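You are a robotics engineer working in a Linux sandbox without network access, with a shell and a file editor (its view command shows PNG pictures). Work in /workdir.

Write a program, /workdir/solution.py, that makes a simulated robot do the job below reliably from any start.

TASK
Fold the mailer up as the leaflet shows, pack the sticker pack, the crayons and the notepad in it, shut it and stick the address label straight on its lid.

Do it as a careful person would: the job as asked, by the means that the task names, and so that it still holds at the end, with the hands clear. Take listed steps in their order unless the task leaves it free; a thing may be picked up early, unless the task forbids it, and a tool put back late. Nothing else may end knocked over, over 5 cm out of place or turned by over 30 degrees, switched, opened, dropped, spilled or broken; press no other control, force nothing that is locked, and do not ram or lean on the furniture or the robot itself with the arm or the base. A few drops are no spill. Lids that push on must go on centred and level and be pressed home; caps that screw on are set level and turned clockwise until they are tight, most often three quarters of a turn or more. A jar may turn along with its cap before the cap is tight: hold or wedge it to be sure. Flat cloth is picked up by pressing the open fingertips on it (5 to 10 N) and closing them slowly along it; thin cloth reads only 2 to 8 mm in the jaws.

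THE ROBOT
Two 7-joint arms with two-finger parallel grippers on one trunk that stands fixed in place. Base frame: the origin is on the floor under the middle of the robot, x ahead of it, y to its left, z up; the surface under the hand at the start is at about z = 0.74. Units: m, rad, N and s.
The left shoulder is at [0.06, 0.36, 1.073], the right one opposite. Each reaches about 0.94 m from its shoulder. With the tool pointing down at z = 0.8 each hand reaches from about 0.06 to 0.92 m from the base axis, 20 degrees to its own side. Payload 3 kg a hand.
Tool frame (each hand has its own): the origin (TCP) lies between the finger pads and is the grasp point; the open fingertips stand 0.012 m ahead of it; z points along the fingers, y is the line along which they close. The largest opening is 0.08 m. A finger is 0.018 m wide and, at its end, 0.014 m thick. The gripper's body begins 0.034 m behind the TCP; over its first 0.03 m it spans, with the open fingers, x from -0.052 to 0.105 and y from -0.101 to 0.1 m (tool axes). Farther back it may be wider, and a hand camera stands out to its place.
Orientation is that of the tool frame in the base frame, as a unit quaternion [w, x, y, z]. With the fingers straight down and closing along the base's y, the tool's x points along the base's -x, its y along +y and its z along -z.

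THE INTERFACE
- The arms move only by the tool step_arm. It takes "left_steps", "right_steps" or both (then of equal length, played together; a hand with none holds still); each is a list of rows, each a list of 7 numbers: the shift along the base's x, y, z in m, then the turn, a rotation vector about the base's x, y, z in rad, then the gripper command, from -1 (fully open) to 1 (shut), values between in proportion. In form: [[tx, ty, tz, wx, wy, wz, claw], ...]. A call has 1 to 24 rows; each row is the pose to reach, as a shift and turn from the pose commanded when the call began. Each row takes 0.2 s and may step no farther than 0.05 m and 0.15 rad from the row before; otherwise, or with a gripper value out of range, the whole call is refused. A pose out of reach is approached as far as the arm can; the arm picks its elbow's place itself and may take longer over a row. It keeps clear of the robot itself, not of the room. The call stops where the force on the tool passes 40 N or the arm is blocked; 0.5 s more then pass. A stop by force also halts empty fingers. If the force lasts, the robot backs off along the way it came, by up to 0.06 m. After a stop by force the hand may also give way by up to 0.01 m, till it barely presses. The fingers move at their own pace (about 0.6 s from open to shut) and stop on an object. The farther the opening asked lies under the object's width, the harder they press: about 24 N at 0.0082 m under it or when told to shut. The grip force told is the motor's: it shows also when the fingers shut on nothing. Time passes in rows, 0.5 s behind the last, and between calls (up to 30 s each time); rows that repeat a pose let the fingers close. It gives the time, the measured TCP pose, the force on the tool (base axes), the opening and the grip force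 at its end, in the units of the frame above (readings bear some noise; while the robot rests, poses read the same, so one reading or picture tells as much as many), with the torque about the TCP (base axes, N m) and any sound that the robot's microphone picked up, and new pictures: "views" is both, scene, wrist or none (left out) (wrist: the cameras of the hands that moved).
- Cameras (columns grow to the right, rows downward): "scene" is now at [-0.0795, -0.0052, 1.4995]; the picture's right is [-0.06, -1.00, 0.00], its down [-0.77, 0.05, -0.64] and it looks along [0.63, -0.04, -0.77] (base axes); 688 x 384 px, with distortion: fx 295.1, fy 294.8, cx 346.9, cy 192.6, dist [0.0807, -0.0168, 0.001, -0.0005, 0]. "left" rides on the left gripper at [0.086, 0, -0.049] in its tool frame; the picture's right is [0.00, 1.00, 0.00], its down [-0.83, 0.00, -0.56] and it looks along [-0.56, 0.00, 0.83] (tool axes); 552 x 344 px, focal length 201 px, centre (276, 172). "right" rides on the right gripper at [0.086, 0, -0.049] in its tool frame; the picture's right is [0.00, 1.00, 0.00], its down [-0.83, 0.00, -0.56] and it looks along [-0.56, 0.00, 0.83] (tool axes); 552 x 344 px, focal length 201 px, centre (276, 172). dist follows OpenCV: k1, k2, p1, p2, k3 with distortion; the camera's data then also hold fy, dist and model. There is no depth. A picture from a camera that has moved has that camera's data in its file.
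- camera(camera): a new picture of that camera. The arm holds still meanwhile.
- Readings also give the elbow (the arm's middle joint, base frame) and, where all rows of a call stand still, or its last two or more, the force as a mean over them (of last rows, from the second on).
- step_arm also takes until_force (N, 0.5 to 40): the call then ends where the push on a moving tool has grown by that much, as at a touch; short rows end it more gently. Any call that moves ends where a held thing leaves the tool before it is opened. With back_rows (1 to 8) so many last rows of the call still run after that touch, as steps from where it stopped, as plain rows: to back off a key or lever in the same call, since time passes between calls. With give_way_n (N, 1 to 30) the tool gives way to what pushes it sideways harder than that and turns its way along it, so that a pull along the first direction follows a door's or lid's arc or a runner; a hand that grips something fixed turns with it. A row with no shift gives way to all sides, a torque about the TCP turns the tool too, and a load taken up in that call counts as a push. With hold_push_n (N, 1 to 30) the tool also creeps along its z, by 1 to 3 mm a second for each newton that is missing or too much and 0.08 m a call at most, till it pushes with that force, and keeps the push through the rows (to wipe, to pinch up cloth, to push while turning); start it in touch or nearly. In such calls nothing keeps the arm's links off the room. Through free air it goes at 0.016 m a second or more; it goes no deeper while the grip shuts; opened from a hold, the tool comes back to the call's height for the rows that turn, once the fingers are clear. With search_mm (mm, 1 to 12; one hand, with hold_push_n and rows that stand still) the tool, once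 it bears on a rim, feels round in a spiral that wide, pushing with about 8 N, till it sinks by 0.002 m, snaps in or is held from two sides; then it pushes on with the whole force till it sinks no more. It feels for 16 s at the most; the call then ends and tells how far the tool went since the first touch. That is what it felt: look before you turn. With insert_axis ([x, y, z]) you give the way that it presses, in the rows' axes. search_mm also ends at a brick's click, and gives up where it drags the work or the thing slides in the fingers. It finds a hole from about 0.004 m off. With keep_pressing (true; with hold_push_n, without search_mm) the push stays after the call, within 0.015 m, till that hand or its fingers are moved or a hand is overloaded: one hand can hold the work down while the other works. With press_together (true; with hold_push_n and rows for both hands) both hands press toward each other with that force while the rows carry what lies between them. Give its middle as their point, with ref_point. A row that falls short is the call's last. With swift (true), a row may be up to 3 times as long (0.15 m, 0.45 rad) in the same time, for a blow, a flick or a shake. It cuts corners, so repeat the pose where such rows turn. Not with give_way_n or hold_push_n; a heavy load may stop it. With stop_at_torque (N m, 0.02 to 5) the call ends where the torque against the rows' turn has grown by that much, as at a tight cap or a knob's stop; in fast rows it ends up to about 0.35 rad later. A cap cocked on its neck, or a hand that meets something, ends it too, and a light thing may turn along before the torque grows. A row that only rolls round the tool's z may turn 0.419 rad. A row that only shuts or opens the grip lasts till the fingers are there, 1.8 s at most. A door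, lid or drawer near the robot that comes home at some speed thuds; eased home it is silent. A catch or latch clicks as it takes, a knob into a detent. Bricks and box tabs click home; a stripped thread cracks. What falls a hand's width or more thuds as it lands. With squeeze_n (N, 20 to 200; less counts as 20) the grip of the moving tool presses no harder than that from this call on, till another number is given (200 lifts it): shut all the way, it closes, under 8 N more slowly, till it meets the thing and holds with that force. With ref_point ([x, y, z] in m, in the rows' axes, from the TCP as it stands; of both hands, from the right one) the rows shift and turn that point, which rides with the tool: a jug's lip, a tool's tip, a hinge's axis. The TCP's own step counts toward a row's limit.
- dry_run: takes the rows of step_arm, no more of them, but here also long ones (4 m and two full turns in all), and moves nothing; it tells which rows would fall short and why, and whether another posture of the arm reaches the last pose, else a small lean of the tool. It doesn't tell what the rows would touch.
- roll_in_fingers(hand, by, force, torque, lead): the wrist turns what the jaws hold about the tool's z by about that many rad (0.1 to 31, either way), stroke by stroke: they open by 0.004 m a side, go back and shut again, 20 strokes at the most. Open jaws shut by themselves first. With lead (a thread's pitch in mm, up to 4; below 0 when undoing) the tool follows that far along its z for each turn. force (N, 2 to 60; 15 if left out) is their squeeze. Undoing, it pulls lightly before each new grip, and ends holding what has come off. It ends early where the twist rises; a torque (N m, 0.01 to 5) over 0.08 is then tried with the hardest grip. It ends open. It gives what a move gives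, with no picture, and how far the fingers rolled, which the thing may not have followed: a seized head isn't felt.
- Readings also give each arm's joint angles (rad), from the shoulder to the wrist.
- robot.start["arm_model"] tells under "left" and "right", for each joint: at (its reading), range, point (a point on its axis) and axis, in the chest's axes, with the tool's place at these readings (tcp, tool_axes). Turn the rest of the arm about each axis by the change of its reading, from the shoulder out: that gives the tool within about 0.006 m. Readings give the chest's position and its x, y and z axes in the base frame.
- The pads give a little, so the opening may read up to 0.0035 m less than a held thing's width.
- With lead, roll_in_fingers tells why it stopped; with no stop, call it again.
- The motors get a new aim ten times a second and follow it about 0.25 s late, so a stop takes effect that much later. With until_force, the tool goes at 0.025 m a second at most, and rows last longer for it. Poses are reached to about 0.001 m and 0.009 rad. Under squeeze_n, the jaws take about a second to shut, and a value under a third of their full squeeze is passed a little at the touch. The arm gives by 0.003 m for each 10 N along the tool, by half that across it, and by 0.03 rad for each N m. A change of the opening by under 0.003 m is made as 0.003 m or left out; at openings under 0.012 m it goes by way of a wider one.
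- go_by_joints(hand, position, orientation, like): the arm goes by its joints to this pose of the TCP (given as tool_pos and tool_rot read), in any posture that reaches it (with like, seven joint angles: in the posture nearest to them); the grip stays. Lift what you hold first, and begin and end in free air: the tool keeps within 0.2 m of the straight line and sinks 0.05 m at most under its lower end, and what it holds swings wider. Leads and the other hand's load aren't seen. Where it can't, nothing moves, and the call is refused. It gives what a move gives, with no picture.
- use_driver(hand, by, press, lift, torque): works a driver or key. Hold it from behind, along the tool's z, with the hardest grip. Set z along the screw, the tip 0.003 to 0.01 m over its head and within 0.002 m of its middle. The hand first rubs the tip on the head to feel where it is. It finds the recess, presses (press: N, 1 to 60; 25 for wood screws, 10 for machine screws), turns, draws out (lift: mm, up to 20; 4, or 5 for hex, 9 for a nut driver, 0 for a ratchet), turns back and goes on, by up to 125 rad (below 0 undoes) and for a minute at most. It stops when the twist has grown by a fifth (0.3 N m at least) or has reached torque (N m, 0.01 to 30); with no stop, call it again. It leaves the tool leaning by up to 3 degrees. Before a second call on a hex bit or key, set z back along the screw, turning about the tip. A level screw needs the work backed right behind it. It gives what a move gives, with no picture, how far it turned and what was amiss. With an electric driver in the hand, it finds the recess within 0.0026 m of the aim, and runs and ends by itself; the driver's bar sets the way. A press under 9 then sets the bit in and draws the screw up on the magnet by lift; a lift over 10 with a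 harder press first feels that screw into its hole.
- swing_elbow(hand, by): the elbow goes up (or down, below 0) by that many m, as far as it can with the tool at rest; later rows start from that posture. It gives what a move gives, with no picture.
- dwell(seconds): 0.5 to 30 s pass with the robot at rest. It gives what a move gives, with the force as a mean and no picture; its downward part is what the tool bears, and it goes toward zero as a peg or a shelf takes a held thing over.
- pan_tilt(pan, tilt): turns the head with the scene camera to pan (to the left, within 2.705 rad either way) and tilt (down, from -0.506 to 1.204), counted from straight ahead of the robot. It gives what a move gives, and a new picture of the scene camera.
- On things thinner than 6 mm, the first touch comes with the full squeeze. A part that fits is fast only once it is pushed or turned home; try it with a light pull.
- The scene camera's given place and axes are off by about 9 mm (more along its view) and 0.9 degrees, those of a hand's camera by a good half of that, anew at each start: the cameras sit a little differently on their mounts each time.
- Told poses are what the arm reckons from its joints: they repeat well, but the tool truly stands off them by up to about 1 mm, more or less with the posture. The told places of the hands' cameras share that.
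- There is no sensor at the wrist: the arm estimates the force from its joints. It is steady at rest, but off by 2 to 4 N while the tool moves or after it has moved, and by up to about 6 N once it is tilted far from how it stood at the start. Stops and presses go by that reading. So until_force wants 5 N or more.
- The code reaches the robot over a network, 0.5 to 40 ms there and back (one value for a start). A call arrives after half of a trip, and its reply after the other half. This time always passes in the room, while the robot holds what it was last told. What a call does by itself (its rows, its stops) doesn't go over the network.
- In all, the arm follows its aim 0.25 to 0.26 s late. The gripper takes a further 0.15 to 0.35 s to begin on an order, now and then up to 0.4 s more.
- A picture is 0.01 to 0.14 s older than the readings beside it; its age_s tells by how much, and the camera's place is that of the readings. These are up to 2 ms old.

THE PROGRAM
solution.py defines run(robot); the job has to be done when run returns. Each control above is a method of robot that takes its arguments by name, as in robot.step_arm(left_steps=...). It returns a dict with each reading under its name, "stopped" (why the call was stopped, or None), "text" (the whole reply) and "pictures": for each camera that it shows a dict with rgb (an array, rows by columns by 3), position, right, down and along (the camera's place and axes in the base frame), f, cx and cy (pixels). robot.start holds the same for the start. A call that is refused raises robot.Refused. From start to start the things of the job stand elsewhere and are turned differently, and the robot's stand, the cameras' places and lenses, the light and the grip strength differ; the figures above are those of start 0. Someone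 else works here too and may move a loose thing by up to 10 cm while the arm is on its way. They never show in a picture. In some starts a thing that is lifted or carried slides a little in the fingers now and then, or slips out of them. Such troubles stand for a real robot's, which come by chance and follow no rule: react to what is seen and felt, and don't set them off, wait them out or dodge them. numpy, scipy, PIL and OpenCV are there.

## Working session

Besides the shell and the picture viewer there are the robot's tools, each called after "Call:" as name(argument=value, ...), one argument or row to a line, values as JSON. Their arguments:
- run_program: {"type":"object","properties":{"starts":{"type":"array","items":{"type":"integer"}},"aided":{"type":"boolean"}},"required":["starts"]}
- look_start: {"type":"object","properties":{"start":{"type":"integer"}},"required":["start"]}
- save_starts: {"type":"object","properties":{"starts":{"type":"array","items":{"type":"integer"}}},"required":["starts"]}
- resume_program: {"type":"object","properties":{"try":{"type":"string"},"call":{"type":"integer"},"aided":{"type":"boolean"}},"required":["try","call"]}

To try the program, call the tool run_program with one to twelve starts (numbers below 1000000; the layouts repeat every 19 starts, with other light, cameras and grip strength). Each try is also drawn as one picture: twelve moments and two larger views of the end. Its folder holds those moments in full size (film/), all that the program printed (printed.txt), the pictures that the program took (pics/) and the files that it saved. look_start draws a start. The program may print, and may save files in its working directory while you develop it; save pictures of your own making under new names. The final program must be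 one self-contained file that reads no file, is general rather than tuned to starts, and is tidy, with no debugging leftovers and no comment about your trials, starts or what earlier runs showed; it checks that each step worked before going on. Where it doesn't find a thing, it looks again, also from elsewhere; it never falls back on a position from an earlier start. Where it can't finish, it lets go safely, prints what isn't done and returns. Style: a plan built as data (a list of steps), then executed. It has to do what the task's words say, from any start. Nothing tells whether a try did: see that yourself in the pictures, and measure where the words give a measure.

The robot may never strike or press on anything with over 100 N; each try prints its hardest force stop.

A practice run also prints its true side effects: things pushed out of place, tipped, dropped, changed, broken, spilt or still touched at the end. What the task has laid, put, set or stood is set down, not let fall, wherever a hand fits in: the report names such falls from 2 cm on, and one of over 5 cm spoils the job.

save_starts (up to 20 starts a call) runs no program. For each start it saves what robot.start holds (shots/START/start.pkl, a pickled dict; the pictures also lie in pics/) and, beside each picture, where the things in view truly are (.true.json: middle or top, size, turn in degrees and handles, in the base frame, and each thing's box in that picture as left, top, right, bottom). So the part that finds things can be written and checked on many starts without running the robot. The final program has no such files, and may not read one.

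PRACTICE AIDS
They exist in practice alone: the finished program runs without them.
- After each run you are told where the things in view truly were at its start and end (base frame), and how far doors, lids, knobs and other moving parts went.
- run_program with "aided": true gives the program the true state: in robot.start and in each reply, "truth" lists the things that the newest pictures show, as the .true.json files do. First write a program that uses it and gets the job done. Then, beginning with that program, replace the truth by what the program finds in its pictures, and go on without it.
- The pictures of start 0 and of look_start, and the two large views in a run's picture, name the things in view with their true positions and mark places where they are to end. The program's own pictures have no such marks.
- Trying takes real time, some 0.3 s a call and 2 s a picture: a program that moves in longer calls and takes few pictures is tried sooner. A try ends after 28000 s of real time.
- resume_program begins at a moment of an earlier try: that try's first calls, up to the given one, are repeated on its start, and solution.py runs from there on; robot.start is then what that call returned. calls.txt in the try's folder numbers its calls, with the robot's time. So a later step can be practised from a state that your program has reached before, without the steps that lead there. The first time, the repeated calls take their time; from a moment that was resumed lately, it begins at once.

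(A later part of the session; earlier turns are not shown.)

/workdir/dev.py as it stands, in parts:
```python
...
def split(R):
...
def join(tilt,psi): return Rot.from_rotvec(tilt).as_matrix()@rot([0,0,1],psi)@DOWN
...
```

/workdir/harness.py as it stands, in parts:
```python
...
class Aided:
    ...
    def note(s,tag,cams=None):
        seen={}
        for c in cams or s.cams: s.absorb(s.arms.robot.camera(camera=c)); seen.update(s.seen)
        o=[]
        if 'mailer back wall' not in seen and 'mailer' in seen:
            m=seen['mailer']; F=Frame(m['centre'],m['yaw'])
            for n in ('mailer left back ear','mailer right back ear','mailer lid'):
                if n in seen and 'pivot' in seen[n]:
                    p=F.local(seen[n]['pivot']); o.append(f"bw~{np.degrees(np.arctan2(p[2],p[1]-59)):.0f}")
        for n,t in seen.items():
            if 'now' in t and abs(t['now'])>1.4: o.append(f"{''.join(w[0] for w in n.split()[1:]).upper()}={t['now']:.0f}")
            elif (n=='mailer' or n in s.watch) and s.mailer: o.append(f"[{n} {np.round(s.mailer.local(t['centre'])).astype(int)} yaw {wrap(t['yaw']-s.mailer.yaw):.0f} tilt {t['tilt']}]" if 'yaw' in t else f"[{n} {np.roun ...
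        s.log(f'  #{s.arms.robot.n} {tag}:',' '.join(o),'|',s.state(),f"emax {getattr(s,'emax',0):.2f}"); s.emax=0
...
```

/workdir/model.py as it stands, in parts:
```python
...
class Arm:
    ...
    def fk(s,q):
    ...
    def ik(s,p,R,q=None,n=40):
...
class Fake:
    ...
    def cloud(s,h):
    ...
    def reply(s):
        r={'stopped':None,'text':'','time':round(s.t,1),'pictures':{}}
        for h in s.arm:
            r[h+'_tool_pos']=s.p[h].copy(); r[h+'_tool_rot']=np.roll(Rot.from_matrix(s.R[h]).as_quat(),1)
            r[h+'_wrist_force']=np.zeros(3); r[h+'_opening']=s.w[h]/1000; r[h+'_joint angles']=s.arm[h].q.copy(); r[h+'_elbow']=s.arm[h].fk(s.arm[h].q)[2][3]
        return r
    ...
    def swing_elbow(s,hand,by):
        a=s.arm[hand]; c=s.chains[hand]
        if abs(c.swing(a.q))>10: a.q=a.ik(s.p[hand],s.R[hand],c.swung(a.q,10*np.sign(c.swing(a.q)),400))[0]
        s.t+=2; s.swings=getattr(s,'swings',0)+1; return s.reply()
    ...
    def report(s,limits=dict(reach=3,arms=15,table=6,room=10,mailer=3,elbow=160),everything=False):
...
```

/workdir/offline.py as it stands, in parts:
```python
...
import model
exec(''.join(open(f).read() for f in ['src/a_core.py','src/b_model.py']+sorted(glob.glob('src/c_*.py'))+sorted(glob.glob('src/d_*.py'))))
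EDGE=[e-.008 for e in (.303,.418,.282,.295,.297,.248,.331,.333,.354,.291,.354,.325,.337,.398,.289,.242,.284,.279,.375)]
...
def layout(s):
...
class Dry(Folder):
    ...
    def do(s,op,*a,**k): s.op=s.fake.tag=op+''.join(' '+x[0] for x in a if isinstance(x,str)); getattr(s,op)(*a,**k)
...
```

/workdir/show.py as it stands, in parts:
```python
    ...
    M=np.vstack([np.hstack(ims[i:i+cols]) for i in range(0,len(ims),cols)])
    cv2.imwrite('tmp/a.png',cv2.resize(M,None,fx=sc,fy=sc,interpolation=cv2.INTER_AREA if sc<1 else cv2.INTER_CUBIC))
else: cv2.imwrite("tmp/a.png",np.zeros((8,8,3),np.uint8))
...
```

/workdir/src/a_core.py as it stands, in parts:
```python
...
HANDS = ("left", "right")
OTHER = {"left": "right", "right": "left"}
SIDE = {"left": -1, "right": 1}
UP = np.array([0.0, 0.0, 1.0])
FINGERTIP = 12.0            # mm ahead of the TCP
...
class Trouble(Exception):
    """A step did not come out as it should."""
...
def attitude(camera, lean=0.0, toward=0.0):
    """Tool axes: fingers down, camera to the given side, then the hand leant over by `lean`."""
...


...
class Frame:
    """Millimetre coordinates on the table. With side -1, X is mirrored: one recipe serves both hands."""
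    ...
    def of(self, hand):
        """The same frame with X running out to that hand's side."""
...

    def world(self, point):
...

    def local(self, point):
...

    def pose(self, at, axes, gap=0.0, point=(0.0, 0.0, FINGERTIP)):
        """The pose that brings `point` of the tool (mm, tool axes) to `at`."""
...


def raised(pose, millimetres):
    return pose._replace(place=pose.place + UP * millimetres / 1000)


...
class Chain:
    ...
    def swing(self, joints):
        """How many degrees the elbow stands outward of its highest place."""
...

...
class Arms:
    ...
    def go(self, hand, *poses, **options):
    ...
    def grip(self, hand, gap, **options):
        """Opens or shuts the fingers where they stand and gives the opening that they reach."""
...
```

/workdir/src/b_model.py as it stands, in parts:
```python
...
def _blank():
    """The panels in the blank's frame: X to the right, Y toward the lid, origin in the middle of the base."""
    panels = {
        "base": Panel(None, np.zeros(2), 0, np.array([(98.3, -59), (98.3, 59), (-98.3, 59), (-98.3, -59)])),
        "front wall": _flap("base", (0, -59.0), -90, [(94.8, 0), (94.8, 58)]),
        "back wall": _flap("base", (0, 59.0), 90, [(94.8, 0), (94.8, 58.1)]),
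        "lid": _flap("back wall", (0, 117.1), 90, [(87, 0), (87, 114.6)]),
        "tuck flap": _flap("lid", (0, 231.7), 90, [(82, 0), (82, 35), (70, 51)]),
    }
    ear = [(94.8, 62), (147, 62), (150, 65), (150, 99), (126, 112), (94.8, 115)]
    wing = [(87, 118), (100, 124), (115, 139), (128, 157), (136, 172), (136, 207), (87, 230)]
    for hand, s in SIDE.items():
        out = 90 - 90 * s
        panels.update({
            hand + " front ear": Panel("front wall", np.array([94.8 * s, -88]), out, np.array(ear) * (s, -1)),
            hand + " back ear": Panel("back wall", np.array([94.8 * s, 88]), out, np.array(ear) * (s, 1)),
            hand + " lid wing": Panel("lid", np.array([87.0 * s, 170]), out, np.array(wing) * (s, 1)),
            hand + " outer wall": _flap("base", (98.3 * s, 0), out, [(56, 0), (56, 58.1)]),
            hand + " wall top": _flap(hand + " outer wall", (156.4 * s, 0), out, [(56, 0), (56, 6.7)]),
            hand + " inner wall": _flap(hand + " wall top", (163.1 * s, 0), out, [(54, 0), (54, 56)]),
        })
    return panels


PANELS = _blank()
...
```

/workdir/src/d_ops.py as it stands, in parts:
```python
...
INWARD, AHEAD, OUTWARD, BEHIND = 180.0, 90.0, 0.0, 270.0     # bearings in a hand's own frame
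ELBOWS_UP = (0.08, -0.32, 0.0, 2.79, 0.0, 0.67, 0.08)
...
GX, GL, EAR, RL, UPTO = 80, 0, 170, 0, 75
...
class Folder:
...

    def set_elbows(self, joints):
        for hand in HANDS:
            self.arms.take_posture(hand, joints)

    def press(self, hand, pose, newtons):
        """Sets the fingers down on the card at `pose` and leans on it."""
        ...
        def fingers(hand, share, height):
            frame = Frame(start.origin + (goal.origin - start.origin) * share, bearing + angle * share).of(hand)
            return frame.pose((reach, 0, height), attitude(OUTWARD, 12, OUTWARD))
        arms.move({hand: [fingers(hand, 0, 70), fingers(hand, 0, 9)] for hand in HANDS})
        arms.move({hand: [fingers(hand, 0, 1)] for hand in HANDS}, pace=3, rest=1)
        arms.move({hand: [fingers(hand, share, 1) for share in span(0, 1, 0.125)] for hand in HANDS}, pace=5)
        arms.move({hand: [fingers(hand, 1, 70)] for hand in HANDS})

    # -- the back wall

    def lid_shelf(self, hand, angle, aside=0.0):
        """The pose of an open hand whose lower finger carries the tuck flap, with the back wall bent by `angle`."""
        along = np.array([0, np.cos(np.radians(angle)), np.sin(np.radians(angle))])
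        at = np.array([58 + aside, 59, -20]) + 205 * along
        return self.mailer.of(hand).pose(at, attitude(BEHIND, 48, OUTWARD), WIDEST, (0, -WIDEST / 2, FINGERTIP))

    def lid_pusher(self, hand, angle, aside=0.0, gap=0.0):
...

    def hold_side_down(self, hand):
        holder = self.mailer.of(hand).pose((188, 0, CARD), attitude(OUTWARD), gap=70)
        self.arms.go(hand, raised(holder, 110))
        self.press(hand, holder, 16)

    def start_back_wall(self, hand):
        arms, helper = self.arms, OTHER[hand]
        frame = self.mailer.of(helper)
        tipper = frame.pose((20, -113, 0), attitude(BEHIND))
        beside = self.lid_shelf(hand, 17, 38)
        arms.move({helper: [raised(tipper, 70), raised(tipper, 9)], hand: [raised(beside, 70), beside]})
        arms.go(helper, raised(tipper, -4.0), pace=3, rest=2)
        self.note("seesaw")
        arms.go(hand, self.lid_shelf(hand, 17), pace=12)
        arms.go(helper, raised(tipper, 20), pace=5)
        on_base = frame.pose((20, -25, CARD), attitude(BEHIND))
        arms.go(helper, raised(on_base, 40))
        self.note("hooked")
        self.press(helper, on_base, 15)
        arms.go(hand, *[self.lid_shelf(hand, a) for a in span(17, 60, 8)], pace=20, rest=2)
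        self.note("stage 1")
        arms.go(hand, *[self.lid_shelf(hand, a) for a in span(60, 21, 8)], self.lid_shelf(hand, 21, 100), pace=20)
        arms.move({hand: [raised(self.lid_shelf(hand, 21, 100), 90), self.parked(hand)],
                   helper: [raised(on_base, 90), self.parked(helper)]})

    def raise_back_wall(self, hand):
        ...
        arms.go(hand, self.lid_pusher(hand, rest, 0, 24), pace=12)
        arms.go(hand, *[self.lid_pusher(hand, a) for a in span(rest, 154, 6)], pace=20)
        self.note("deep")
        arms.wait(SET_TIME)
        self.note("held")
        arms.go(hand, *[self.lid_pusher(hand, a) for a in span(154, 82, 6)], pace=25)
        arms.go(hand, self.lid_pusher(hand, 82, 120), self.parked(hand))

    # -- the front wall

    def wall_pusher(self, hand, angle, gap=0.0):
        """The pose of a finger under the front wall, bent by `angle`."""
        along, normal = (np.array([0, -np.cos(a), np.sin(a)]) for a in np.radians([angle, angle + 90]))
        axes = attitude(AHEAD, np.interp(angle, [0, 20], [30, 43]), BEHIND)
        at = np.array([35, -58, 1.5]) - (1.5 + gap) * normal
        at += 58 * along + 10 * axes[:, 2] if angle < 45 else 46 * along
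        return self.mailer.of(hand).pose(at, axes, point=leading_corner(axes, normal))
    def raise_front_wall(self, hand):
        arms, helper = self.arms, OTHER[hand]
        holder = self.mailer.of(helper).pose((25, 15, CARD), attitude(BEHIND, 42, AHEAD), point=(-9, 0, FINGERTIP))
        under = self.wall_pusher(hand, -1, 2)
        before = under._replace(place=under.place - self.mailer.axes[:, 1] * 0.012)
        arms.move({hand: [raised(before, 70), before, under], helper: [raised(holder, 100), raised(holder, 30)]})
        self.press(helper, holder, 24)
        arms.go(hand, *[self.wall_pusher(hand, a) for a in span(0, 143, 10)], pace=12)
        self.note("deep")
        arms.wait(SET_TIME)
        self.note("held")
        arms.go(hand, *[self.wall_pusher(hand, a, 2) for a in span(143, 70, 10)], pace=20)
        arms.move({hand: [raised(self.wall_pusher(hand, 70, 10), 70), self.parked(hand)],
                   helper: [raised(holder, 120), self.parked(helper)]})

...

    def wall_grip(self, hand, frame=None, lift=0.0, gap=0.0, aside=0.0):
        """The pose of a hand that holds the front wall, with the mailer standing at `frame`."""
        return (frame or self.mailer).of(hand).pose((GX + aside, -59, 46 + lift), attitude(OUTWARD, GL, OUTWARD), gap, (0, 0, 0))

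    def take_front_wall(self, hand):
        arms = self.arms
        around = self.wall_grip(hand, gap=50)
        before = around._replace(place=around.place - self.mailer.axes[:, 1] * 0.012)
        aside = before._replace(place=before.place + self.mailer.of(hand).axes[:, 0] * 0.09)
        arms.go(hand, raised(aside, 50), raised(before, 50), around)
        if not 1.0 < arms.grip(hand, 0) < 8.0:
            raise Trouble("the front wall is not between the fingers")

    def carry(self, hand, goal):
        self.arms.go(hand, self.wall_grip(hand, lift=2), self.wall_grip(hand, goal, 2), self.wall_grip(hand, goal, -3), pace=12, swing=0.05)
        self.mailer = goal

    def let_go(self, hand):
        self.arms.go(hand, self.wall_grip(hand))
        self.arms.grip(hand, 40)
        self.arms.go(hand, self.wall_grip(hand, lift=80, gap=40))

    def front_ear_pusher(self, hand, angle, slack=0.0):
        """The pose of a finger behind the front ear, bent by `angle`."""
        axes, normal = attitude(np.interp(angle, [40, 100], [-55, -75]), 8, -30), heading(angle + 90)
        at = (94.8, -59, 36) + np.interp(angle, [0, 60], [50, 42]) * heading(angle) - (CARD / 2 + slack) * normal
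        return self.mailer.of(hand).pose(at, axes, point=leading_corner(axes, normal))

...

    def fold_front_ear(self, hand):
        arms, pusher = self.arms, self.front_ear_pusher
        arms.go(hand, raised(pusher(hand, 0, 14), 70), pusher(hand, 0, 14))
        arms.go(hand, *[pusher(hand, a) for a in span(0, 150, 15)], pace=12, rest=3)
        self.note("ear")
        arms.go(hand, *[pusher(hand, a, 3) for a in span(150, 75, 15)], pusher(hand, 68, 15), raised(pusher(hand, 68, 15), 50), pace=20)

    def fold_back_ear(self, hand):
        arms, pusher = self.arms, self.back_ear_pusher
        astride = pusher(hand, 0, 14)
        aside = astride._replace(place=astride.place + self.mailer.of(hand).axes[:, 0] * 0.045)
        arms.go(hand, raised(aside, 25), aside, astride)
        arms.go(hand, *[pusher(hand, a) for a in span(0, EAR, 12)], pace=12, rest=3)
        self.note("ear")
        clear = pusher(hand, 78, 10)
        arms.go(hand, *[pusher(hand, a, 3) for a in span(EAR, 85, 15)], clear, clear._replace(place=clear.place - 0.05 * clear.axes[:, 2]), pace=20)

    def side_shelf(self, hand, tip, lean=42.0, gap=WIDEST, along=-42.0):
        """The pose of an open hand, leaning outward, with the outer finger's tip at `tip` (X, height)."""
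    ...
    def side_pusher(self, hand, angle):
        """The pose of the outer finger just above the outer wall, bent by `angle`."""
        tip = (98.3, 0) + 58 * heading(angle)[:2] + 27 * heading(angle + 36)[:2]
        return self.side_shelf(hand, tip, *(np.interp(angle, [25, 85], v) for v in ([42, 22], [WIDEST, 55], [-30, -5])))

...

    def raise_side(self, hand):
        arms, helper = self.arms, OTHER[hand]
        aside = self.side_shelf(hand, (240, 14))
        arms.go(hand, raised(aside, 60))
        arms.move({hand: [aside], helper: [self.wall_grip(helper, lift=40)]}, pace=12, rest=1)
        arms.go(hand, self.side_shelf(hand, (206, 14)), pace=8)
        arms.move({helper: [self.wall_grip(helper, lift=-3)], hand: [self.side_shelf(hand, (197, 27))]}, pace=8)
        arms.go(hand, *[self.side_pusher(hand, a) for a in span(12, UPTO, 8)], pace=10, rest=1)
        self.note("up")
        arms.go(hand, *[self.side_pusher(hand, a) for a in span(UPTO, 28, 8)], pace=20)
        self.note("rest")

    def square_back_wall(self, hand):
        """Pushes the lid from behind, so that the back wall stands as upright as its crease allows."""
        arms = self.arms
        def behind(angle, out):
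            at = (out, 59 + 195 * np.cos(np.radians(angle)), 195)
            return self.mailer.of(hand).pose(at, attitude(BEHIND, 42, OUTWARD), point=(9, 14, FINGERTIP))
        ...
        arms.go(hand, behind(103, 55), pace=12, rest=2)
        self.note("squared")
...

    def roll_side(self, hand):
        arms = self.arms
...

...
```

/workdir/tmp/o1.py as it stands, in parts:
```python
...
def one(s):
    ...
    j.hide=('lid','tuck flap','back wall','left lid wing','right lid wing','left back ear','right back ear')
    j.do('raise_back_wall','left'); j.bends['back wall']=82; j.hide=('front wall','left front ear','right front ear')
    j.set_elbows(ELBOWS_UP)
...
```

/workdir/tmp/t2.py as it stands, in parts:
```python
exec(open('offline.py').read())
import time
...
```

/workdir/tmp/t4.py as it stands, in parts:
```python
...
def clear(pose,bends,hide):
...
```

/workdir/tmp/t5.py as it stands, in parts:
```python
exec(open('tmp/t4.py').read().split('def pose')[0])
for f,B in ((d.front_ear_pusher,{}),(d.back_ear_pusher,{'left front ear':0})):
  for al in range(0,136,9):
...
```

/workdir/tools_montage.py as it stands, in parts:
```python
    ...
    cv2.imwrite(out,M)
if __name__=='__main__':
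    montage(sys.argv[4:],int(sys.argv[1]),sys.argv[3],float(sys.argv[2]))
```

```bash
cd /workdir && python3 - <<'E'
s=open('src/d_ops.py').read()
old=s[s.index('    def let_go('):s.index('    def front_ear_pusher(')]
new='''    def let_go(self, hand):
        arms, back = self.arms, -self.mailer.axes[:, 1]
        arms.go(hand, self.wall_grip(hand, gap=50), rest=3)
        above = self.wall_grip(hand, lift=40, gap=50)
        arms.go(hand, shifted(above, 8 * back), shifted(raised(above, 30), 45 * back))

'''
s=s.replace(old,new)
s=s.replace("    def start_back_wall(",'''    def release_side(self, hand):
        self.arms.go(hand, raised(self.arms.aim[hand], 110))

    def start_back_wall(''')
s=s.replace("before = under._replace(place=under.place - self.mailer.axes[:, 1] * 0.012)","before = shifted(under, -12 * self.mailer.axes[:, 1])")
s=s.replace("before = around._replace(place=around.place - self.mailer.axes[:, 1] * 0.012)","before = shifted(around, -12 * self.mailer.axes[:, 1])")
s=s.replace("aside = before._replace(place=before.place + self.mailer.of(hand).axes[:, 0] * 0.09)","aside = shifted(before, 90 * self.mailer.of(hand).axes[:, 0])")
s=s.replace("aside = astride._replace(place=astride.place + self.mailer.of(hand).axes[:, 0] * 0.045)","aside = shifted(astride, 45 * self.mailer.of(hand).axes[:, 0])")
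s=s.replace("clear._replace(place=clear.place - 0.05 * clear.axes[:, 2])","drawn_back(clear, 50)")
open('src/d_ops.py','w').write(s)
s=open('src/a_core.py').read()
s=s.replace('''def raised(pose, millimetres):
    return pose._replace(place=pose.place + UP * millimetres / 1000)
''','''def shifted(pose, millimetres):
    return pose._replace(place=pose.place + np.asarray(millimetres) / 1000)


def raised(pose, millimetres):
    return shifted(pose, UP * millimetres)


def drawn_back(pose, millimetres):
    return shifted(pose, -pose.axes[:, 2] * millimetres)
''')
open('src/a_core.py','w').write(s)
E
sed -i 's/if abs(c.swing(a.q))>10: a.q=a.ik(s.p\[hand\],s.R\[hand\],c.swung(a.q,10\*np.sign(c.swing(a.q)),400))\[0\]/if abs(c.swing(a.q))>10: a.q=swung(a,c,10*np.sign(c.swing(a.q)))/' model.py
cat >> model.py <<'E'
def swung(a,c,deg):
    q=a.q.copy(); p,R=a.fk(q)[:2]
    for i in range(200):
        d=deg-c.swing(q)
        if abs(d)<.7: break
        t,T,P,A=a.fk(q); n=np.linalg.svd(np.vstack([np.cross(A,t-P).T,A.T]))[2][-1]
        n*=np.sign((c.swing(q+1e-3*n)-c.swing(q))*d); q2=q+n*.03
        if np.any((q2<a.lim[:,0]+.03)|(q2>a.lim[:,1]-.03)): break
        q=q2
    return a.ik(p,R,q)[0]
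E
cat > tmp/t.py <<'E'
exec(open('offline.py').read())
d=Dry(0); d.mailer=Frame([.467,-.10,.74],-90); d.bends={'front wall':81,'back wall':75,'lid':9,'left front ear':80,'left back ear':88}
d.do('park'); d.do('set_elbows',ELBOWS_UP); d.fake.worst={}
d.do('hold_side_down','left'); d.hide=('right back ear','right front ear')
d.do('fold_back_ear','right'); d.do('fold_front_ear','right'); d.do('release_side','left'); d.do('park'); d.do('set_elbows',ELBOWS_UP)
d.bends.update({'right front ear':80,'right back ear':88,'front wall':90})
for h in HANDS:
    try: d.do('take_front_wall',OTHER[h])
    except Trouble: pass
    d.hide=tuple(n for n in PANELS if n.startswith(h) and 'wing' not in n)
    d.do('raise_side',h); 
    if h=='left': d.do('square_back_wall',h); d.bends['back wall']=86
    d.do('roll_side',h); d.do('let_go',OTHER[h]); d.do('park'); d.do('set_elbows',ELBOWS_UP)
    d.bends.update({h+' outer wall':90,h+' wall top':90,h+' inner wall':90})
print('\n'.join(d.fake.report(dict(reach=5,arms=25,table=6,room=10,mailer=8,elbow=160))))
E
python3 tmp/t.py
```

```text
fold_back_ear r: room -36 (r cam/feeder), mailer 0 (r cam/m front wall)
fold_back_ear r>ear: mailer -1 (r cam/m front wall)
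fold_front_ear r: reach 4 (r j4)
raise_side l: table 5 (l slab)
roll_side l: arms 18 (slab/box), mailer 6 (l l7/m tuck flap)
roll_side l>roll: arms 13 (slab/box), mailer 7 (l l7/m tuck flap)
roll_side l>clamp: arms 20 (slab/box), mailer 7 (l l6/m tuck flap)
roll_side l>pressed: arms 20 (slab/box), mailer 3 (l box/m tuck flap)
let_go r: arms 21 (slab/box), mailer 7 (r slab/m lid)
take_front_wall l: mailer 7 (l slab/m left lid wing)
raise_side r: table 5 (r slab), mailer 4 (l slab/m tuck flap)
roll_side r: arms 18 (box/slab), mailer 6 (r l7/m tuck flap)
roll_side r>roll: arms 13 (box/slab), mailer 7 (r l7/m tuck flap)
roll_side r>clamp: arms 20 (box/slab), mailer 7 (r l6/m tuck flap)
roll_side r>pressed: arms 20 (box/slab), mailer 3 (r box/m tuck flap)
let_go l: arms 21 (box/slab), mailer 7 (l slab/m left lid wing)
```

```bash
cd /workdir && cat > tmp/foot.py <<'E'
exec(open('offline.py').read())
import pickle
G=np.arange(-500,501,10)
def sweep(fn):
    d=Dry(0); d.mailer=Frame([.467,0,.74],-90); d.bends={'front wall':81,'back wall':45,'lid':9}
    d.do('park'); d.do('set_elbows',ELBOWS_UP); H=np.full((101,101),999.)
    def check(moved):
        for h in moved:
            P,r,n,_=d.fake.cloud(h); L=d.mailer.local(P); z=L[:,2]-1000*r
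            k=(z<130)&(np.abs(L[:,:2]).max(1)<495); I=np.round((L[k,:2]+500)/10).astype(int); np.minimum.at(H,(I[:,0],I[:,1]),z[k])
    d.fake.check=check
    try: fn(d)
    except Trouble: pass
    return H
ops={'hold':lambda d:d.hold_side_down('right'),'bw':lambda d:d.raise_back_wall('right'),'back ear':lambda d:d.fold_back_ear('right'),'front ear':lambda d:d.fold_front_ear('right'),
 'take':lambda d:d.take_front_wall('right'),'side':lambda d:d.raise_side('right'),'roll':lambda d:d.roll_side('right'),'startbw':lambda d:d.start_back_wall('right'),'fw':lambda d:d.raise_front_wall('right')}
M={k:sweep(f) for k,f in ops.items()}; pickle.dump(M,open('tmp/foot.pkl','wb'))
for k,H in M.items():
    for z in (30,83):
        I=np.argwhere(H<z); I=I[G[I[:,0]]>200]
        if len(I): print(k,z,'X to',G[I[:,0]].max(),'Y',G[I[:,1]].min(),G[I[:,1]].max(), 'far part Y',*[f(G[I[G[I[:,0]]>G[I[:,0]].max()-40,1]]) for f in (min,max)])
import matplotlib; matplotlib.use('Agg'); import matplotlib.pyplot as plt
fig,ax=plt.subplots(4,5,figsize=(20,11))
for s,a in zip(range(19),ax.flat):
    T,ob=layout(s)
    for n,c,R,h in ob[:3]:
        C=np.array([c+R@(h*[i,j,0]) for i,j in ((1,1),(1,-1),(-1,-1),(-1,1),(1,1))]); a.plot(-C[:,1],C[:,0])
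    m=T['mailer']; F=Frame([*m['centre'][:2],.74],m['yaw'])
    for p in PANELS.values(): W=F.world(np.c_[p.outline,np.zeros(len(p.outline))]); a.fill(-W[:,1],W[:,0],c='pink')
    a.axhline(EDGE[s],c='k'); a.set_title(s); a.set_xlim(-.65,.65); a.set_ylim(.15,.95); a.set_aspect(1); a.grid()
plt.tight_layout(); plt.savefig('tmp/a.png',dpi=80)
E
python3 tmp/foot.py
```

```text
hold 83 X to 300 Y -100 100 far part Y -20 20
bw 83 X to 240 Y 210 250 far part Y 210 250
back ear 30 X to 330 Y -90 90 far part Y 50 90
back ear 83 X to 350 Y -110 160 far part Y 10 100
front ear 83 X to 250 Y -190 40 far part Y -190 40
side 30 X to 330 Y -70 -10 far part Y -70 -10
side 83 X to 370 Y -160 10 far part Y -70 -10
roll 83 X to 260 Y -20 0 far part Y -20 0
startbw 83 X to 280 Y 220 290 far part Y 220 280Traceback (most recent call last):
  File "/workdir/tmp/foot.py", line 22, in <module>
    import matplotlib; matplotlib.use('Agg'); import matplotlib.pyplot as plt
    ^^^^^^^^^^^^^^^^^
ModuleNotFoundError: No module named 'matplotlib'
```

View /workdir/tmp/a.png

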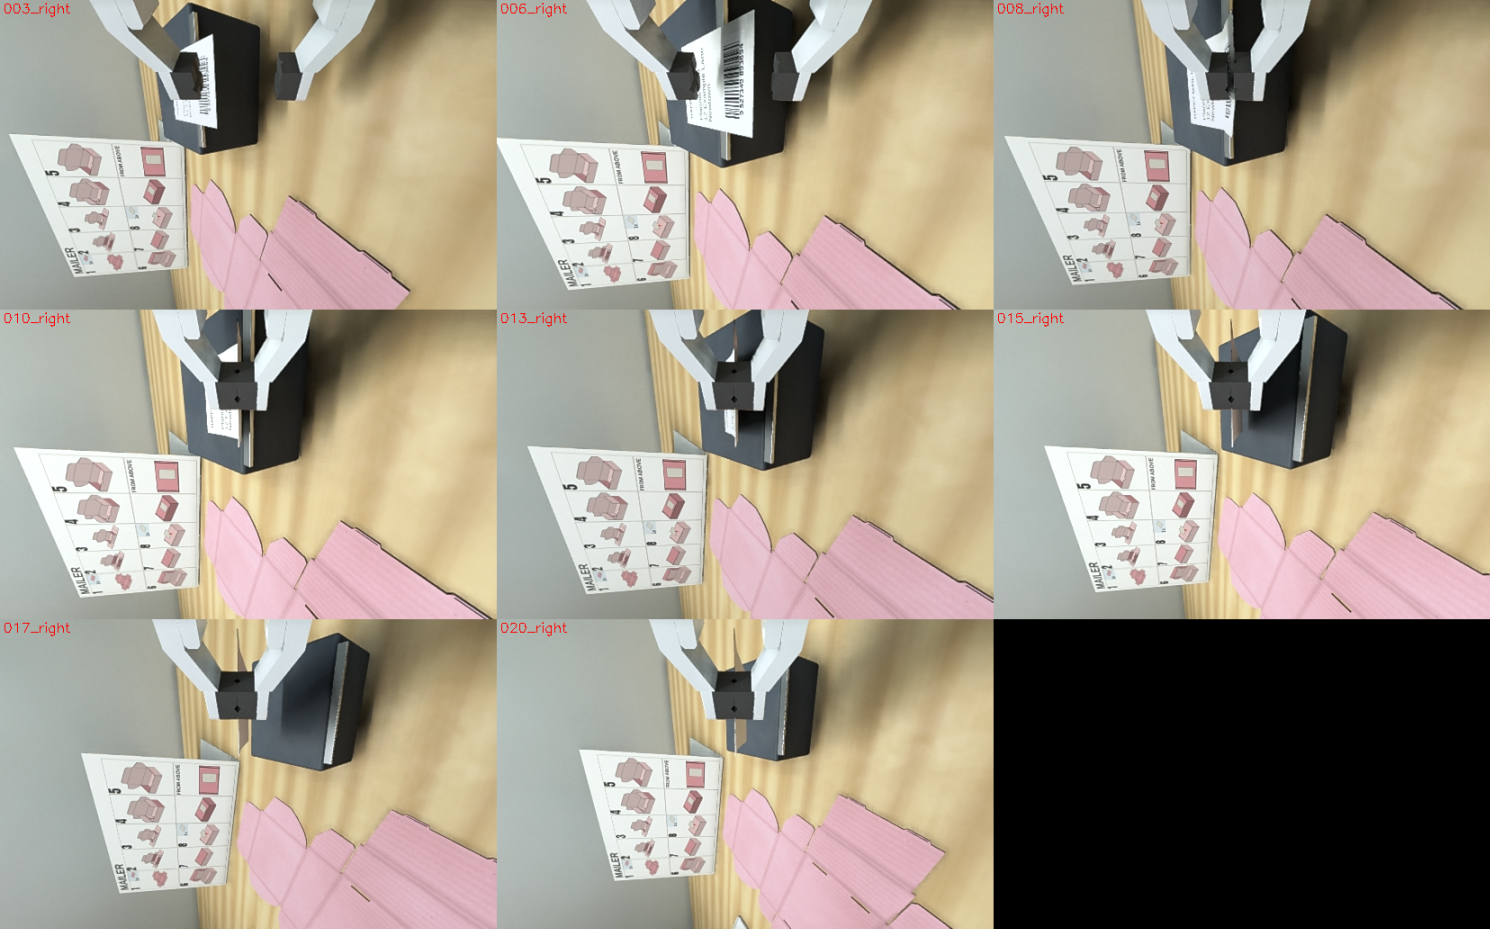

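```bash
cd /workdir && cat > tmp/lay.py <<'E'
exec(open('offline.py').read())
def canvas(s):
    T,ob=layout(s); im=np.full((230,380,3),255,np.uint8); px=lambda W:np.int32(np.c_[190-W[:,1]*290,230-(W[:,0]-.15)*290])
    for v in np.arange(-.6,.61,.2): cv2.polylines(im,[px(np.array([[0,v],[1,v]]))],0,(225,225,225))
    for v in (.45,): cv2.polylines(im,[px(np.array([[v,-1],[v,1]]))],0,(200,200,200))
    for n,c,R,h in ob[:3]:
        C=np.array([c+R@(h*[i,j,0]) for i,j in ((1,1),(1,-1),(-1,-1),(-1,1))]); cv2.polylines(im,[px(C)],1,(0,0,0))
    cv2.polylines(im,[px(np.array([[EDGE[s],-1],[EDGE[s],1]]))],0,(0,100,0)); cv2.putText(im,str(s),(5,18),0,.6,(0,0,255),2)
    return T,ob,im,px
def blank(im,px,F,col,names=PANELS):
    for n in names: p=PANELS[n]; W=F.world(np.c_[p.outline,np.zeros(len(p.outline))]); cv2.polylines(im,[px(W)],1,col)
def sheet(L):
    L=L+[np.zeros_like(L[0])]*(20-len(L)); cv2.imwrite('tmp/a.png',np.vstack([np.hstack(L[i:i+4]) for i in range(0,20,4)]))
if __name__=='__main__':
    L=[]
    for s in range(19):
        T,ob,im,px=canvas(s); m=T['mailer']; blank(im,px,Frame([*m['centre'][:2],.74],m['yaw']),(180,100,255)); L.append(im)
    sheet(L)
E
python3 tmp/lay.py
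```

```text
(no output)
```

View /workdir/tmp/a.png

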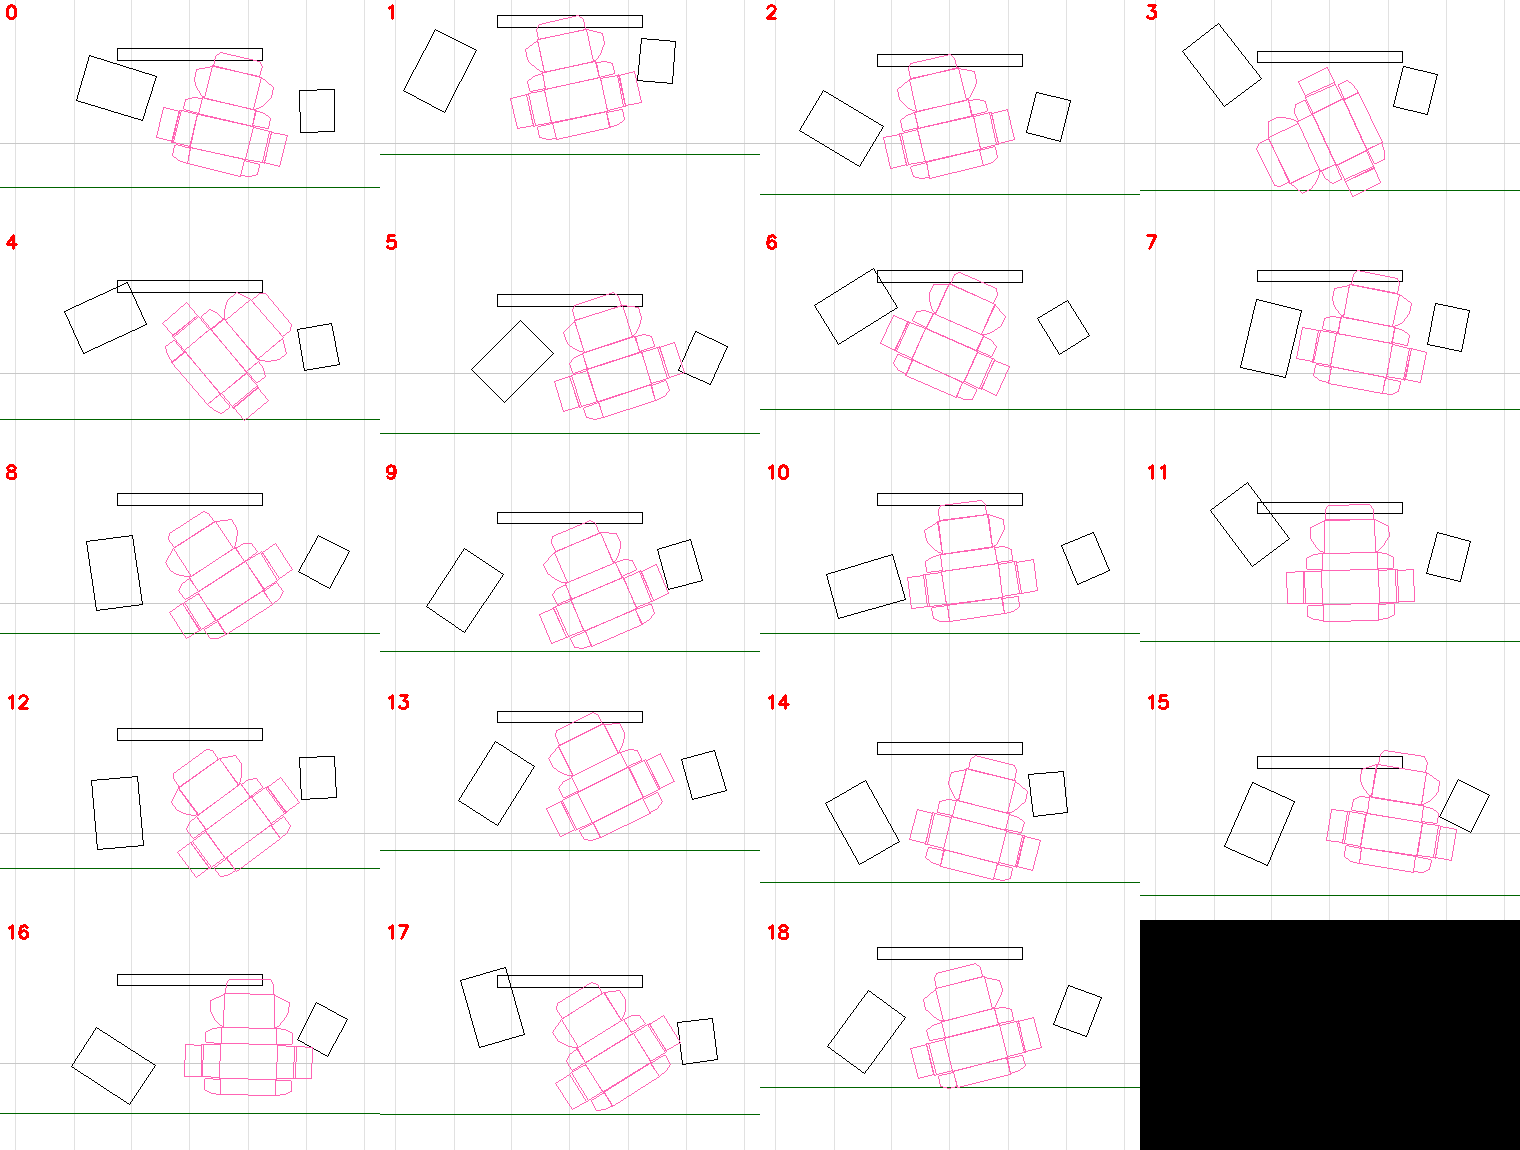

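```bash
cd /workdir && cat > tmp/plan.py <<'E'
exec(open('tmp/lay.py').read().split("if __name__")[0])
import pickle,sys
M=pickle.load(open('tmp/foot.pkl','rb')); G=np.arange(-500,501,10)
def pts(H,z,sign=1): I=np.argwhere(H<z); return np.c_[sign*G[I[:,0]],G[I[:,1]]].astype(float)
def rect(x0,x1,y0,y1): return np.array([(x,y) for x in np.linspace(x0,x1,8) for y in np.linspace(y0,y1,6)])
def hull(P): return cv2.convexHull(np.float32(P))[:,0]
def dense(P):
    H=hull(P); return np.vstack([np.linspace(a,b,int(np.linalg.norm(a-b)/15)+2) for a,b in zip(H,np.roll(H,1,0))])
def foot(ops,hold,flat,z):
    L=[dense(np.vstack([pts(M[o],z),[[0,0]]])) for o in ops if len(pts(M[o],z))]
    if hold and z>60: L.append(dense(pts(M['hold'],z,-1)))
    L.append(dense(rect(-222 if flat else -102,222,-58,58)))
    return np.vstack(L)
X,Y,W=np.meshgrid(np.arange(.42,.561,.01),np.arange(-.26,.161,.01),np.arange(-115,-64,5.),indexing='ij'); X,Y,W=X.ravel(),Y.ravel(),W.ravel()
def plan(s,hand,ops,hold,flat):
    T,ob=layout(s); cl=np.full(len(X),999.)
    for (n,c,R,h),z in zip(ob[:2],(30,83)):
        P=foot(ops,hold,flat,z)*[SIDE[hand],1]/1000; co,si=np.cos(np.radians(W))[:,None],np.sin(np.radians(W))[:,None]
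        wx=X[:,None]+co*P[:,0]-si*P[:,1]-c[0]; wy=Y[:,None]+si*P[:,0]+co*P[:,1]-c[1]
        d=np.stack([np.abs(wx*R[0,0]+wy*R[1,0])-h[0],np.abs(wx*R[0,1]+wy*R[1,1])-h[1]],-1)
        cl=np.minimum(cl,1000*(np.linalg.norm(np.maximum(d,0),axis=-1)+np.minimum(d.max(-1),0)).min(1))
    cost=-np.minimum(cl,20)*3+((X-.47)/.01)**2*.6+(Y/.02)**2*.3+((W+90)/5)**2*1.0+1e4*(X<EDGE[s]+.07)
    i=np.argmin(cost); return f'{X[i]:.2f} {Y[i]:5.2f} {W[i]+90:3.0f} [{cl[i]:3.0f}]'
print('   first: L ears | L side | second R ||| first R ears | R side | second L')
for s in range(19):
    print(f'{s:2}',*[' | '.join([plan(s,h,['back ear','front ear'],1,1),plan(s,h,['side'],0,1),plan(s,OTHER[h],['back ear','front ear','side'],0,0)])+' |||' for h in HANDS])
E
time python3 tmp/plan.py
```

```text
   first: L ears | L side | second R ||| first R ears | R side | second L
 0 0.45 -0.03  10 [ 20] | 0.46  0.00   5 [ 24] | 0.47  0.00   0 [ 28] ||| 0.46  0.00   5 [ 24] | 0.46  0.01   5 [ 21] | 0.45 -0.03  10 [ 20] |||
 1 0.48  0.00   0 [ 87] | 0.48  0.00   0 [129] | 0.48  0.00   0 [ 26] ||| 0.48  0.00   0 [ 26] | 0.48  0.00   0 [129] | 0.48  0.00   0 [ 89] |||
 2 0.43 -0.06 -20 [ 21] | 0.45 -0.02  15 [ 22] | 0.47  0.11  -5 [ 21] ||| 0.45  0.04  25 [ 20] | 0.47 -0.01  -5 [ 20] | 0.48 -0.11   0 [ 23] |||
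 3 0.46  0.02   0 [ 25] | 0.47  0.00   0 [ 45] | 0.46  0.08 -10 [ 21] ||| 0.46  0.08 -10 [ 21] | 0.47  0.00   0 [ 45] | 0.47  0.00   0 [ 38] |||
 4 0.46 -0.03   5 [ 24] | 0.47  0.00   0 [ 50] | 0.47  0.00   0 [ 26] ||| 0.47  0.00   0 [ 26] | 0.47  0.00   0 [ 26] | 0.46 -0.03   5 [ 24] |||
 5 0.42 -0.12  25 [  0] | 0.44 -0.13  15 [ 21] | 0.44 -0.02  25 [ 20] ||| 0.45 -0.09  25 [ 22] | 0.43 -0.17 -15 [ 19] | 0.44 -0.20  20 [ 20] |||
 6 0.47  0.00   0 [ 24] | 0.47  0.00   0 [103] | 0.47  0.03   0 [ 21] ||| 0.47  0.03   0 [ 21] | 0.47  0.00   0 [ 55] | 0.47  0.00   0 [ 24] |||
 7 0.45 -0.21 -15 [ 21] | 0.44 -0.11   5 [ 24] | 0.47  0.01 -10 [ 21] ||| 0.42 -0.10 -15 [ 25] | 0.46 -0.11   0 [ 20] | 0.47 -0.23   0 [ 20] |||
 8 0.47 -0.14 -15 [ 20] | 0.45 -0.08   5 [ 22] | 0.47  0.00   0 [ 25] ||| 0.44 -0.08 -10 [ 21] | 0.47 -0.08   0 [ 23] | 0.47 -0.19   0 [ 24] |||
 9 0.47 -0.06 -20 [ 25] | 0.46 -0.04   5 [ 23] | 0.46  0.05   0 [ 22] ||| 0.45  0.04  15 [ 23] | 0.47 -0.01   0 [ 26] | 0.46 -0.11   5 [ 24] |||
10 0.48 -0.15 -10 [ 21] | 0.46 -0.11   5 [ 21] | 0.47  0.00   0 [ 51] ||| 0.44 -0.09 -10 [ 22] | 0.47 -0.09   0 [ 22] | 0.48 -0.19   5 [ 20] |||
11 0.46  0.00   0 [ 26] | 0.47  0.00   0 [ 66] | 0.47  0.04   0 [ 25] ||| 0.47  0.04   0 [ 25] | 0.47  0.00   0 [ 66] | 0.46  0.00   0 [ 26] |||
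12 0.47 -0.17 -10 [ 27] | 0.46 -0.09  15 [ 22] | 0.47  0.00   0 [ 35] ||| 0.44 -0.09 -10 [ 21] | 0.47 -0.08   5 [ 21] | 0.47 -0.19   5 [ 23] |||
13 0.46 -0.12  10 [ 23] | 0.46 -0.03   0 [ 26] | 0.47  0.00   0 [ 69] ||| 0.47 -0.03   0 [ 21] | 0.47 -0.03   0 [ 21] | 0.46 -0.12  10 [ 23] |||
14 0.45 -0.07 -20 [ 22] | 0.47 -0.13 -20 [ 21] | 0.46  0.04 -20 [ 21] ||| 0.42 -0.05 -25 [ 18] | 0.46 -0.07 -10 [ 24] | 0.47 -0.16  10 [ 20] |||
15 0.48 -0.15 -25 [ 19] | 0.45 -0.13  15 [ 21] | 0.47  0.00   0 [ 29] ||| 0.47 -0.07  25 [ 20] | 0.46 -0.11  -5 [ 23] | 0.47 -0.21 -10 [ 21] |||
16 0.46 -0.14 -15 [ 22] | 0.49 -0.11 -20 [ 22] | 0.47  0.00   5 [ 20] ||| 0.50 -0.03 -20 [ 20] | 0.47 -0.13  -5 [ 25] | 0.49 -0.11 -20 [ 22] |||
17 0.45 -0.02  10 [ 21] | 0.47 -0.01   5 [ 21] | 0.47  0.01   0 [ 27] ||| 0.47 -0.01   5 [ 20] | 0.46  0.01   5 [ 25] | 0.45 -0.02  10 [ 21] |||
18 0.45 -0.12  10 [ 21] | 0.46 -0.07   5 [ 24] | 0.47  0.01   0 [ 23] ||| 0.46 -0.04  -5 [ 22] | 0.47 -0.04   0 [ 23] | 0.46 -0.12  10 [ 20] |||
real	0m28.223s
user	0m25.835s
sys	0m2.445s
```

```bash
cd /workdir && python3 - <<'E'
s=open('src/d_ops.py').read()
s=s.replace('''        aside = shifted(astride, 45 * self.mailer.of(hand).axes[:, 0])
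        arms.go(hand, raised(aside, 25), aside, astride)
''','''        above = raised(astride, 62)
        arms.go(hand, shifted(above, 30 * self.mailer.of(hand).axes[:, 0]), above, astride)
''')
s=s.replace("self.side_shelf(hand, (240, 14))","self.side_shelf(hand, (232, 14))")
s=s.replace('''    def release_side(''','''    def hold_wall_down(self, hand, lean=35):
        axes = attitude(OUTWARD, lean, OUTWARD)
        holder = self.mailer.of(hand).pose((95, -5, 62), axes, 60, (9, 0, FINGERTIP))
        self.arms.go(hand, raised(holder, 70))
        self.press(hand, holder, 16)

    def release_side(''')
open('src/d_ops.py','w').write(s)
E
cat > tmp/t.py <<'E'
exec(open('offline.py').read())
for lean in (20,30,40):
  for y in (0,):
    d=Dry(0); d.mailer=Frame([.467,y,.74],-90); d.bends={'front wall':88,'back wall':88,'lid':9,'left front ear':90,'left back ear':90,'left outer wall':90,'left wall top':90,'left inner wall':90}
    d.do('park'); d.do('set_elbows',ELBOWS_UP); d.fake.worst={}
    d.do('hold_wall_down','left',lean); d.hide=('right back ear','right front ear')
    d.do('fold_back_ear','right'); d.do('fold_front_ear','right'); d.do('release_side','left'); d.do('park')
    print(lean,y); print('\n'.join(d.fake.report(dict(reach=5,arms=45,table=6,room=10,mailer=8,elbow=160))))
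E
python3 tmp/t.py
```

```text
20 0
hold_wall_down l: mailer -1 (l slab/m left lid wing)
fold_back_ear r: arms 7 (bar/cap), mailer -8 (r cap/m tuck flap)
fold_back_ear r>ear: arms 7 (bar/cap), mailer -8 (r cap/m tuck flap)
fold_front_ear r: arms 33 (box/slab)
fold_front_ear r>ear: arms 34 (box/slab)
release_side l: mailer -1 (l slab/m lid)
30 0
hold_wall_down l: mailer -1 (l slab/m left lid wing)
fold_back_ear r: arms 29 (cap/cap), mailer -8 (r cap/m tuck flap)
fold_back_ear r>ear: arms 29 (cap/cap), mailer -8 (r cap/m tuck flap)
release_side l: mailer -1 (l slab/m left lid wing)
40 0
hold_wall_down l: mailer -1 (l slab/m left lid wing)
fold_back_ear r: arms 41 (finger/slab), mailer -8 (r cap/m tuck flap)
fold_back_ear r>ear: arms 42 (finger/slab), mailer -8 (r cap/m tuck flap)
release_side l: mailer -1 (l slab/m left lid wing)
```

```bash
cd /workdir && python3 - <<'E'
s=open('src/d_ops.py').read()
a=s.index("    def hold_wall_down("); b=s.index("    def release_side(")
s=s[:a]+s[b:]
a=s.index("    def wall_grip("); b=s.index("    def carry(")
s=s[:a]+'''    def wall_grip(self, hand, frame=None, lift=0.0, gap=0.0, lean=0.0):
        """The pose of a hand that holds the front wall, with the mailer standing at `frame`."""
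        at = (GX - lean / 5, -59, 46 + lift + lean / 15)
        return (frame or self.mailer).of(hand).pose(at, attitude(OUTWARD, lean, OUTWARD), gap, (0, 0, 0))

    def take_front_wall(self, hand, lean=0.0):
        arms = self.arms
        around = self.wall_grip(hand, gap=50, lean=lean)
        before = shifted(around, -12 * self.mailer.axes[:, 1])
        aside = shifted(before, 90 * self.mailer.of(hand).axes[:, 0])
        arms.go(hand, raised(aside, 50), raised(before, 50), around)
        if not 1.0 < arms.grip(hand, 0) < 8.0:
            raise Trouble("the front wall is not between the fingers")

    def hold_corner_down(self, hand, lean=35.0):
        self.take_front_wall(hand, lean)
        self.arms.go(hand, self.wall_grip(hand, lift=-6, lean=lean), pace=3)

'''+s[b:]
s=s.replace('''        arms.go(hand, self.wall_grip(hand, gap=50), rest=3)
        above = self.wall_grip(hand, lift=40, gap=50)
''','''        arms.grip(hand, 50)
        above = raised(arms.aim[hand], 45)
''')
open('src/d_ops.py','w').write(s)
s=open('model.py').read()
s=s.replace("r[h+'_opening']=s.w[h]/1000","r[h+'_opening']=max(3,s.w[h])/1000")
open('model.py','w').write(s)
E
cat > tmp/t.py <<'E'
exec(open('offline.py').read())
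for lean in (25,35,45):
  for y in (0,.1):
    d=Dry(0); d.mailer=Frame([.467,y,.74],-90); d.bends={'front wall':88,'back wall':88,'lid':9,'left front ear':90,'left back ear':90,'left outer wall':90,'left wall top':90,'left inner wall':90}
    d.do('park'); d.do('set_elbows',ELBOWS_UP); d.fake.worst={}
    d.do('hold_corner_down','left',lean); d.hide=('right back ear','right front ear')
    d.do('fold_back_ear','right'); d.do('fold_front_ear','right'); d.do('let_go','left'); d.do('park')
    print(lean,y); print('\n'.join(d.fake.report(dict(reach=5,arms=45,table=6,room=10,mailer=8,elbow=160))))
E
python3 tmp/t.py
```

```text
25 0
hold_corner_down l: mailer 1 (l slab/m left lid wing)
fold_back_ear r: arms -6 (bar/cap), mailer -8 (r cap/m tuck flap)
fold_back_ear r>ear: arms -7 (bar/cap), mailer -8 (r cap/m tuck flap)
fold_front_ear r: arms 22 (box/slab)
fold_front_ear r>ear: arms 24 (cap/bar)
let_go l: mailer 2 (l slab/m left lid wing)
25 0.1
hold_corner_down l: mailer 1 (l slab/m left lid wing)
fold_back_ear r: arms -16 (bar/cap), mailer -8 (r cap/m tuck flap)
fold_back_ear r>ear: arms -17 (bar/cap), mailer -7 (r cap/m tuck flap)
fold_front_ear r: reach -7 (r j5), arms -1 (bar/cap), mailer -11 (r cap/m tuck flap)
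fold_front_ear r>ear: reach -7 (r j5), arms 2 (bar/cap), mailer -11 (r cap/m tuck flap)
let_go l: mailer 2 (l slab/m left lid wing)
park: reach -46 (r j5)
35 0
hold_corner_down l: mailer 2 (l slab/m left lid wing)
fold_back_ear r: arms 24 (bar/cap), mailer -8 (r cap/m tuck flap)
fold_back_ear r>ear: arms 24 (bar/cap), mailer -8 (r cap/m tuck flap)
fold_front_ear r: arms 33 (box/slab)
fold_front_ear r>ear: arms 35 (box/slab)
let_go l: mailer 3 (l slab/m left lid wing)
35 0.1
hold_corner_down l: mailer 2 (l slab/m left lid wing)
fold_back_ear r: arms 20 (cap/cap), mailer -8 (r cap/m tuck flap)
fold_back_ear r>ear: arms 20 (cap/cap), mailer -7 (r cap/m tuck flap)
fold_front_ear r: reach -7 (r j5), arms 33 (box/slab), mailer -11 (r cap/m tuck flap)
fold_front_ear r>ear: reach -7 (r j5), arms 35 (box/slab), mailer -11 (r cap/m tuck flap)
let_go l: mailer 3 (l slab/m left lid wing)
park: reach -46 (r j5)
45 0
hold_corner_down l: table -4 (l cam), mailer 2 (l slab/m left wall top)
fold_back_ear r: arms 34 (slab/slab), mailer -8 (r cap/m tuck flap)
fold_back_ear r>ear: arms 35 (slab/slab), mailer -8 (r cap/m tuck flap)
fold_front_ear r: arms 43 (box/slab)
let_go l: table -4 (l cam), mailer 2 (l slab/m left wall top)
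45 0.1
hold_corner_down l: table -4 (l cam), mailer 2 (l slab/m left wall top)
fold_back_ear r: arms 34 (slab/slab), mailer -8 (r cap/m tuck flap)
fold_back_ear r>ear: arms 35 (slab/slab), mailer -7 (r cap/m tuck flap)
fold_front_ear r: reach -7 (r j5), arms 43 (box/slab), mailer -11 (r cap/m tuck flap)
fold_front_ear r>ear: reach -7 (r j5), mailer -11 (r cap/m tuck flap)
let_go l: table -4 (l cam), mailer 2 (l slab/m left wall top)
park: reach -46 (r j5)
```

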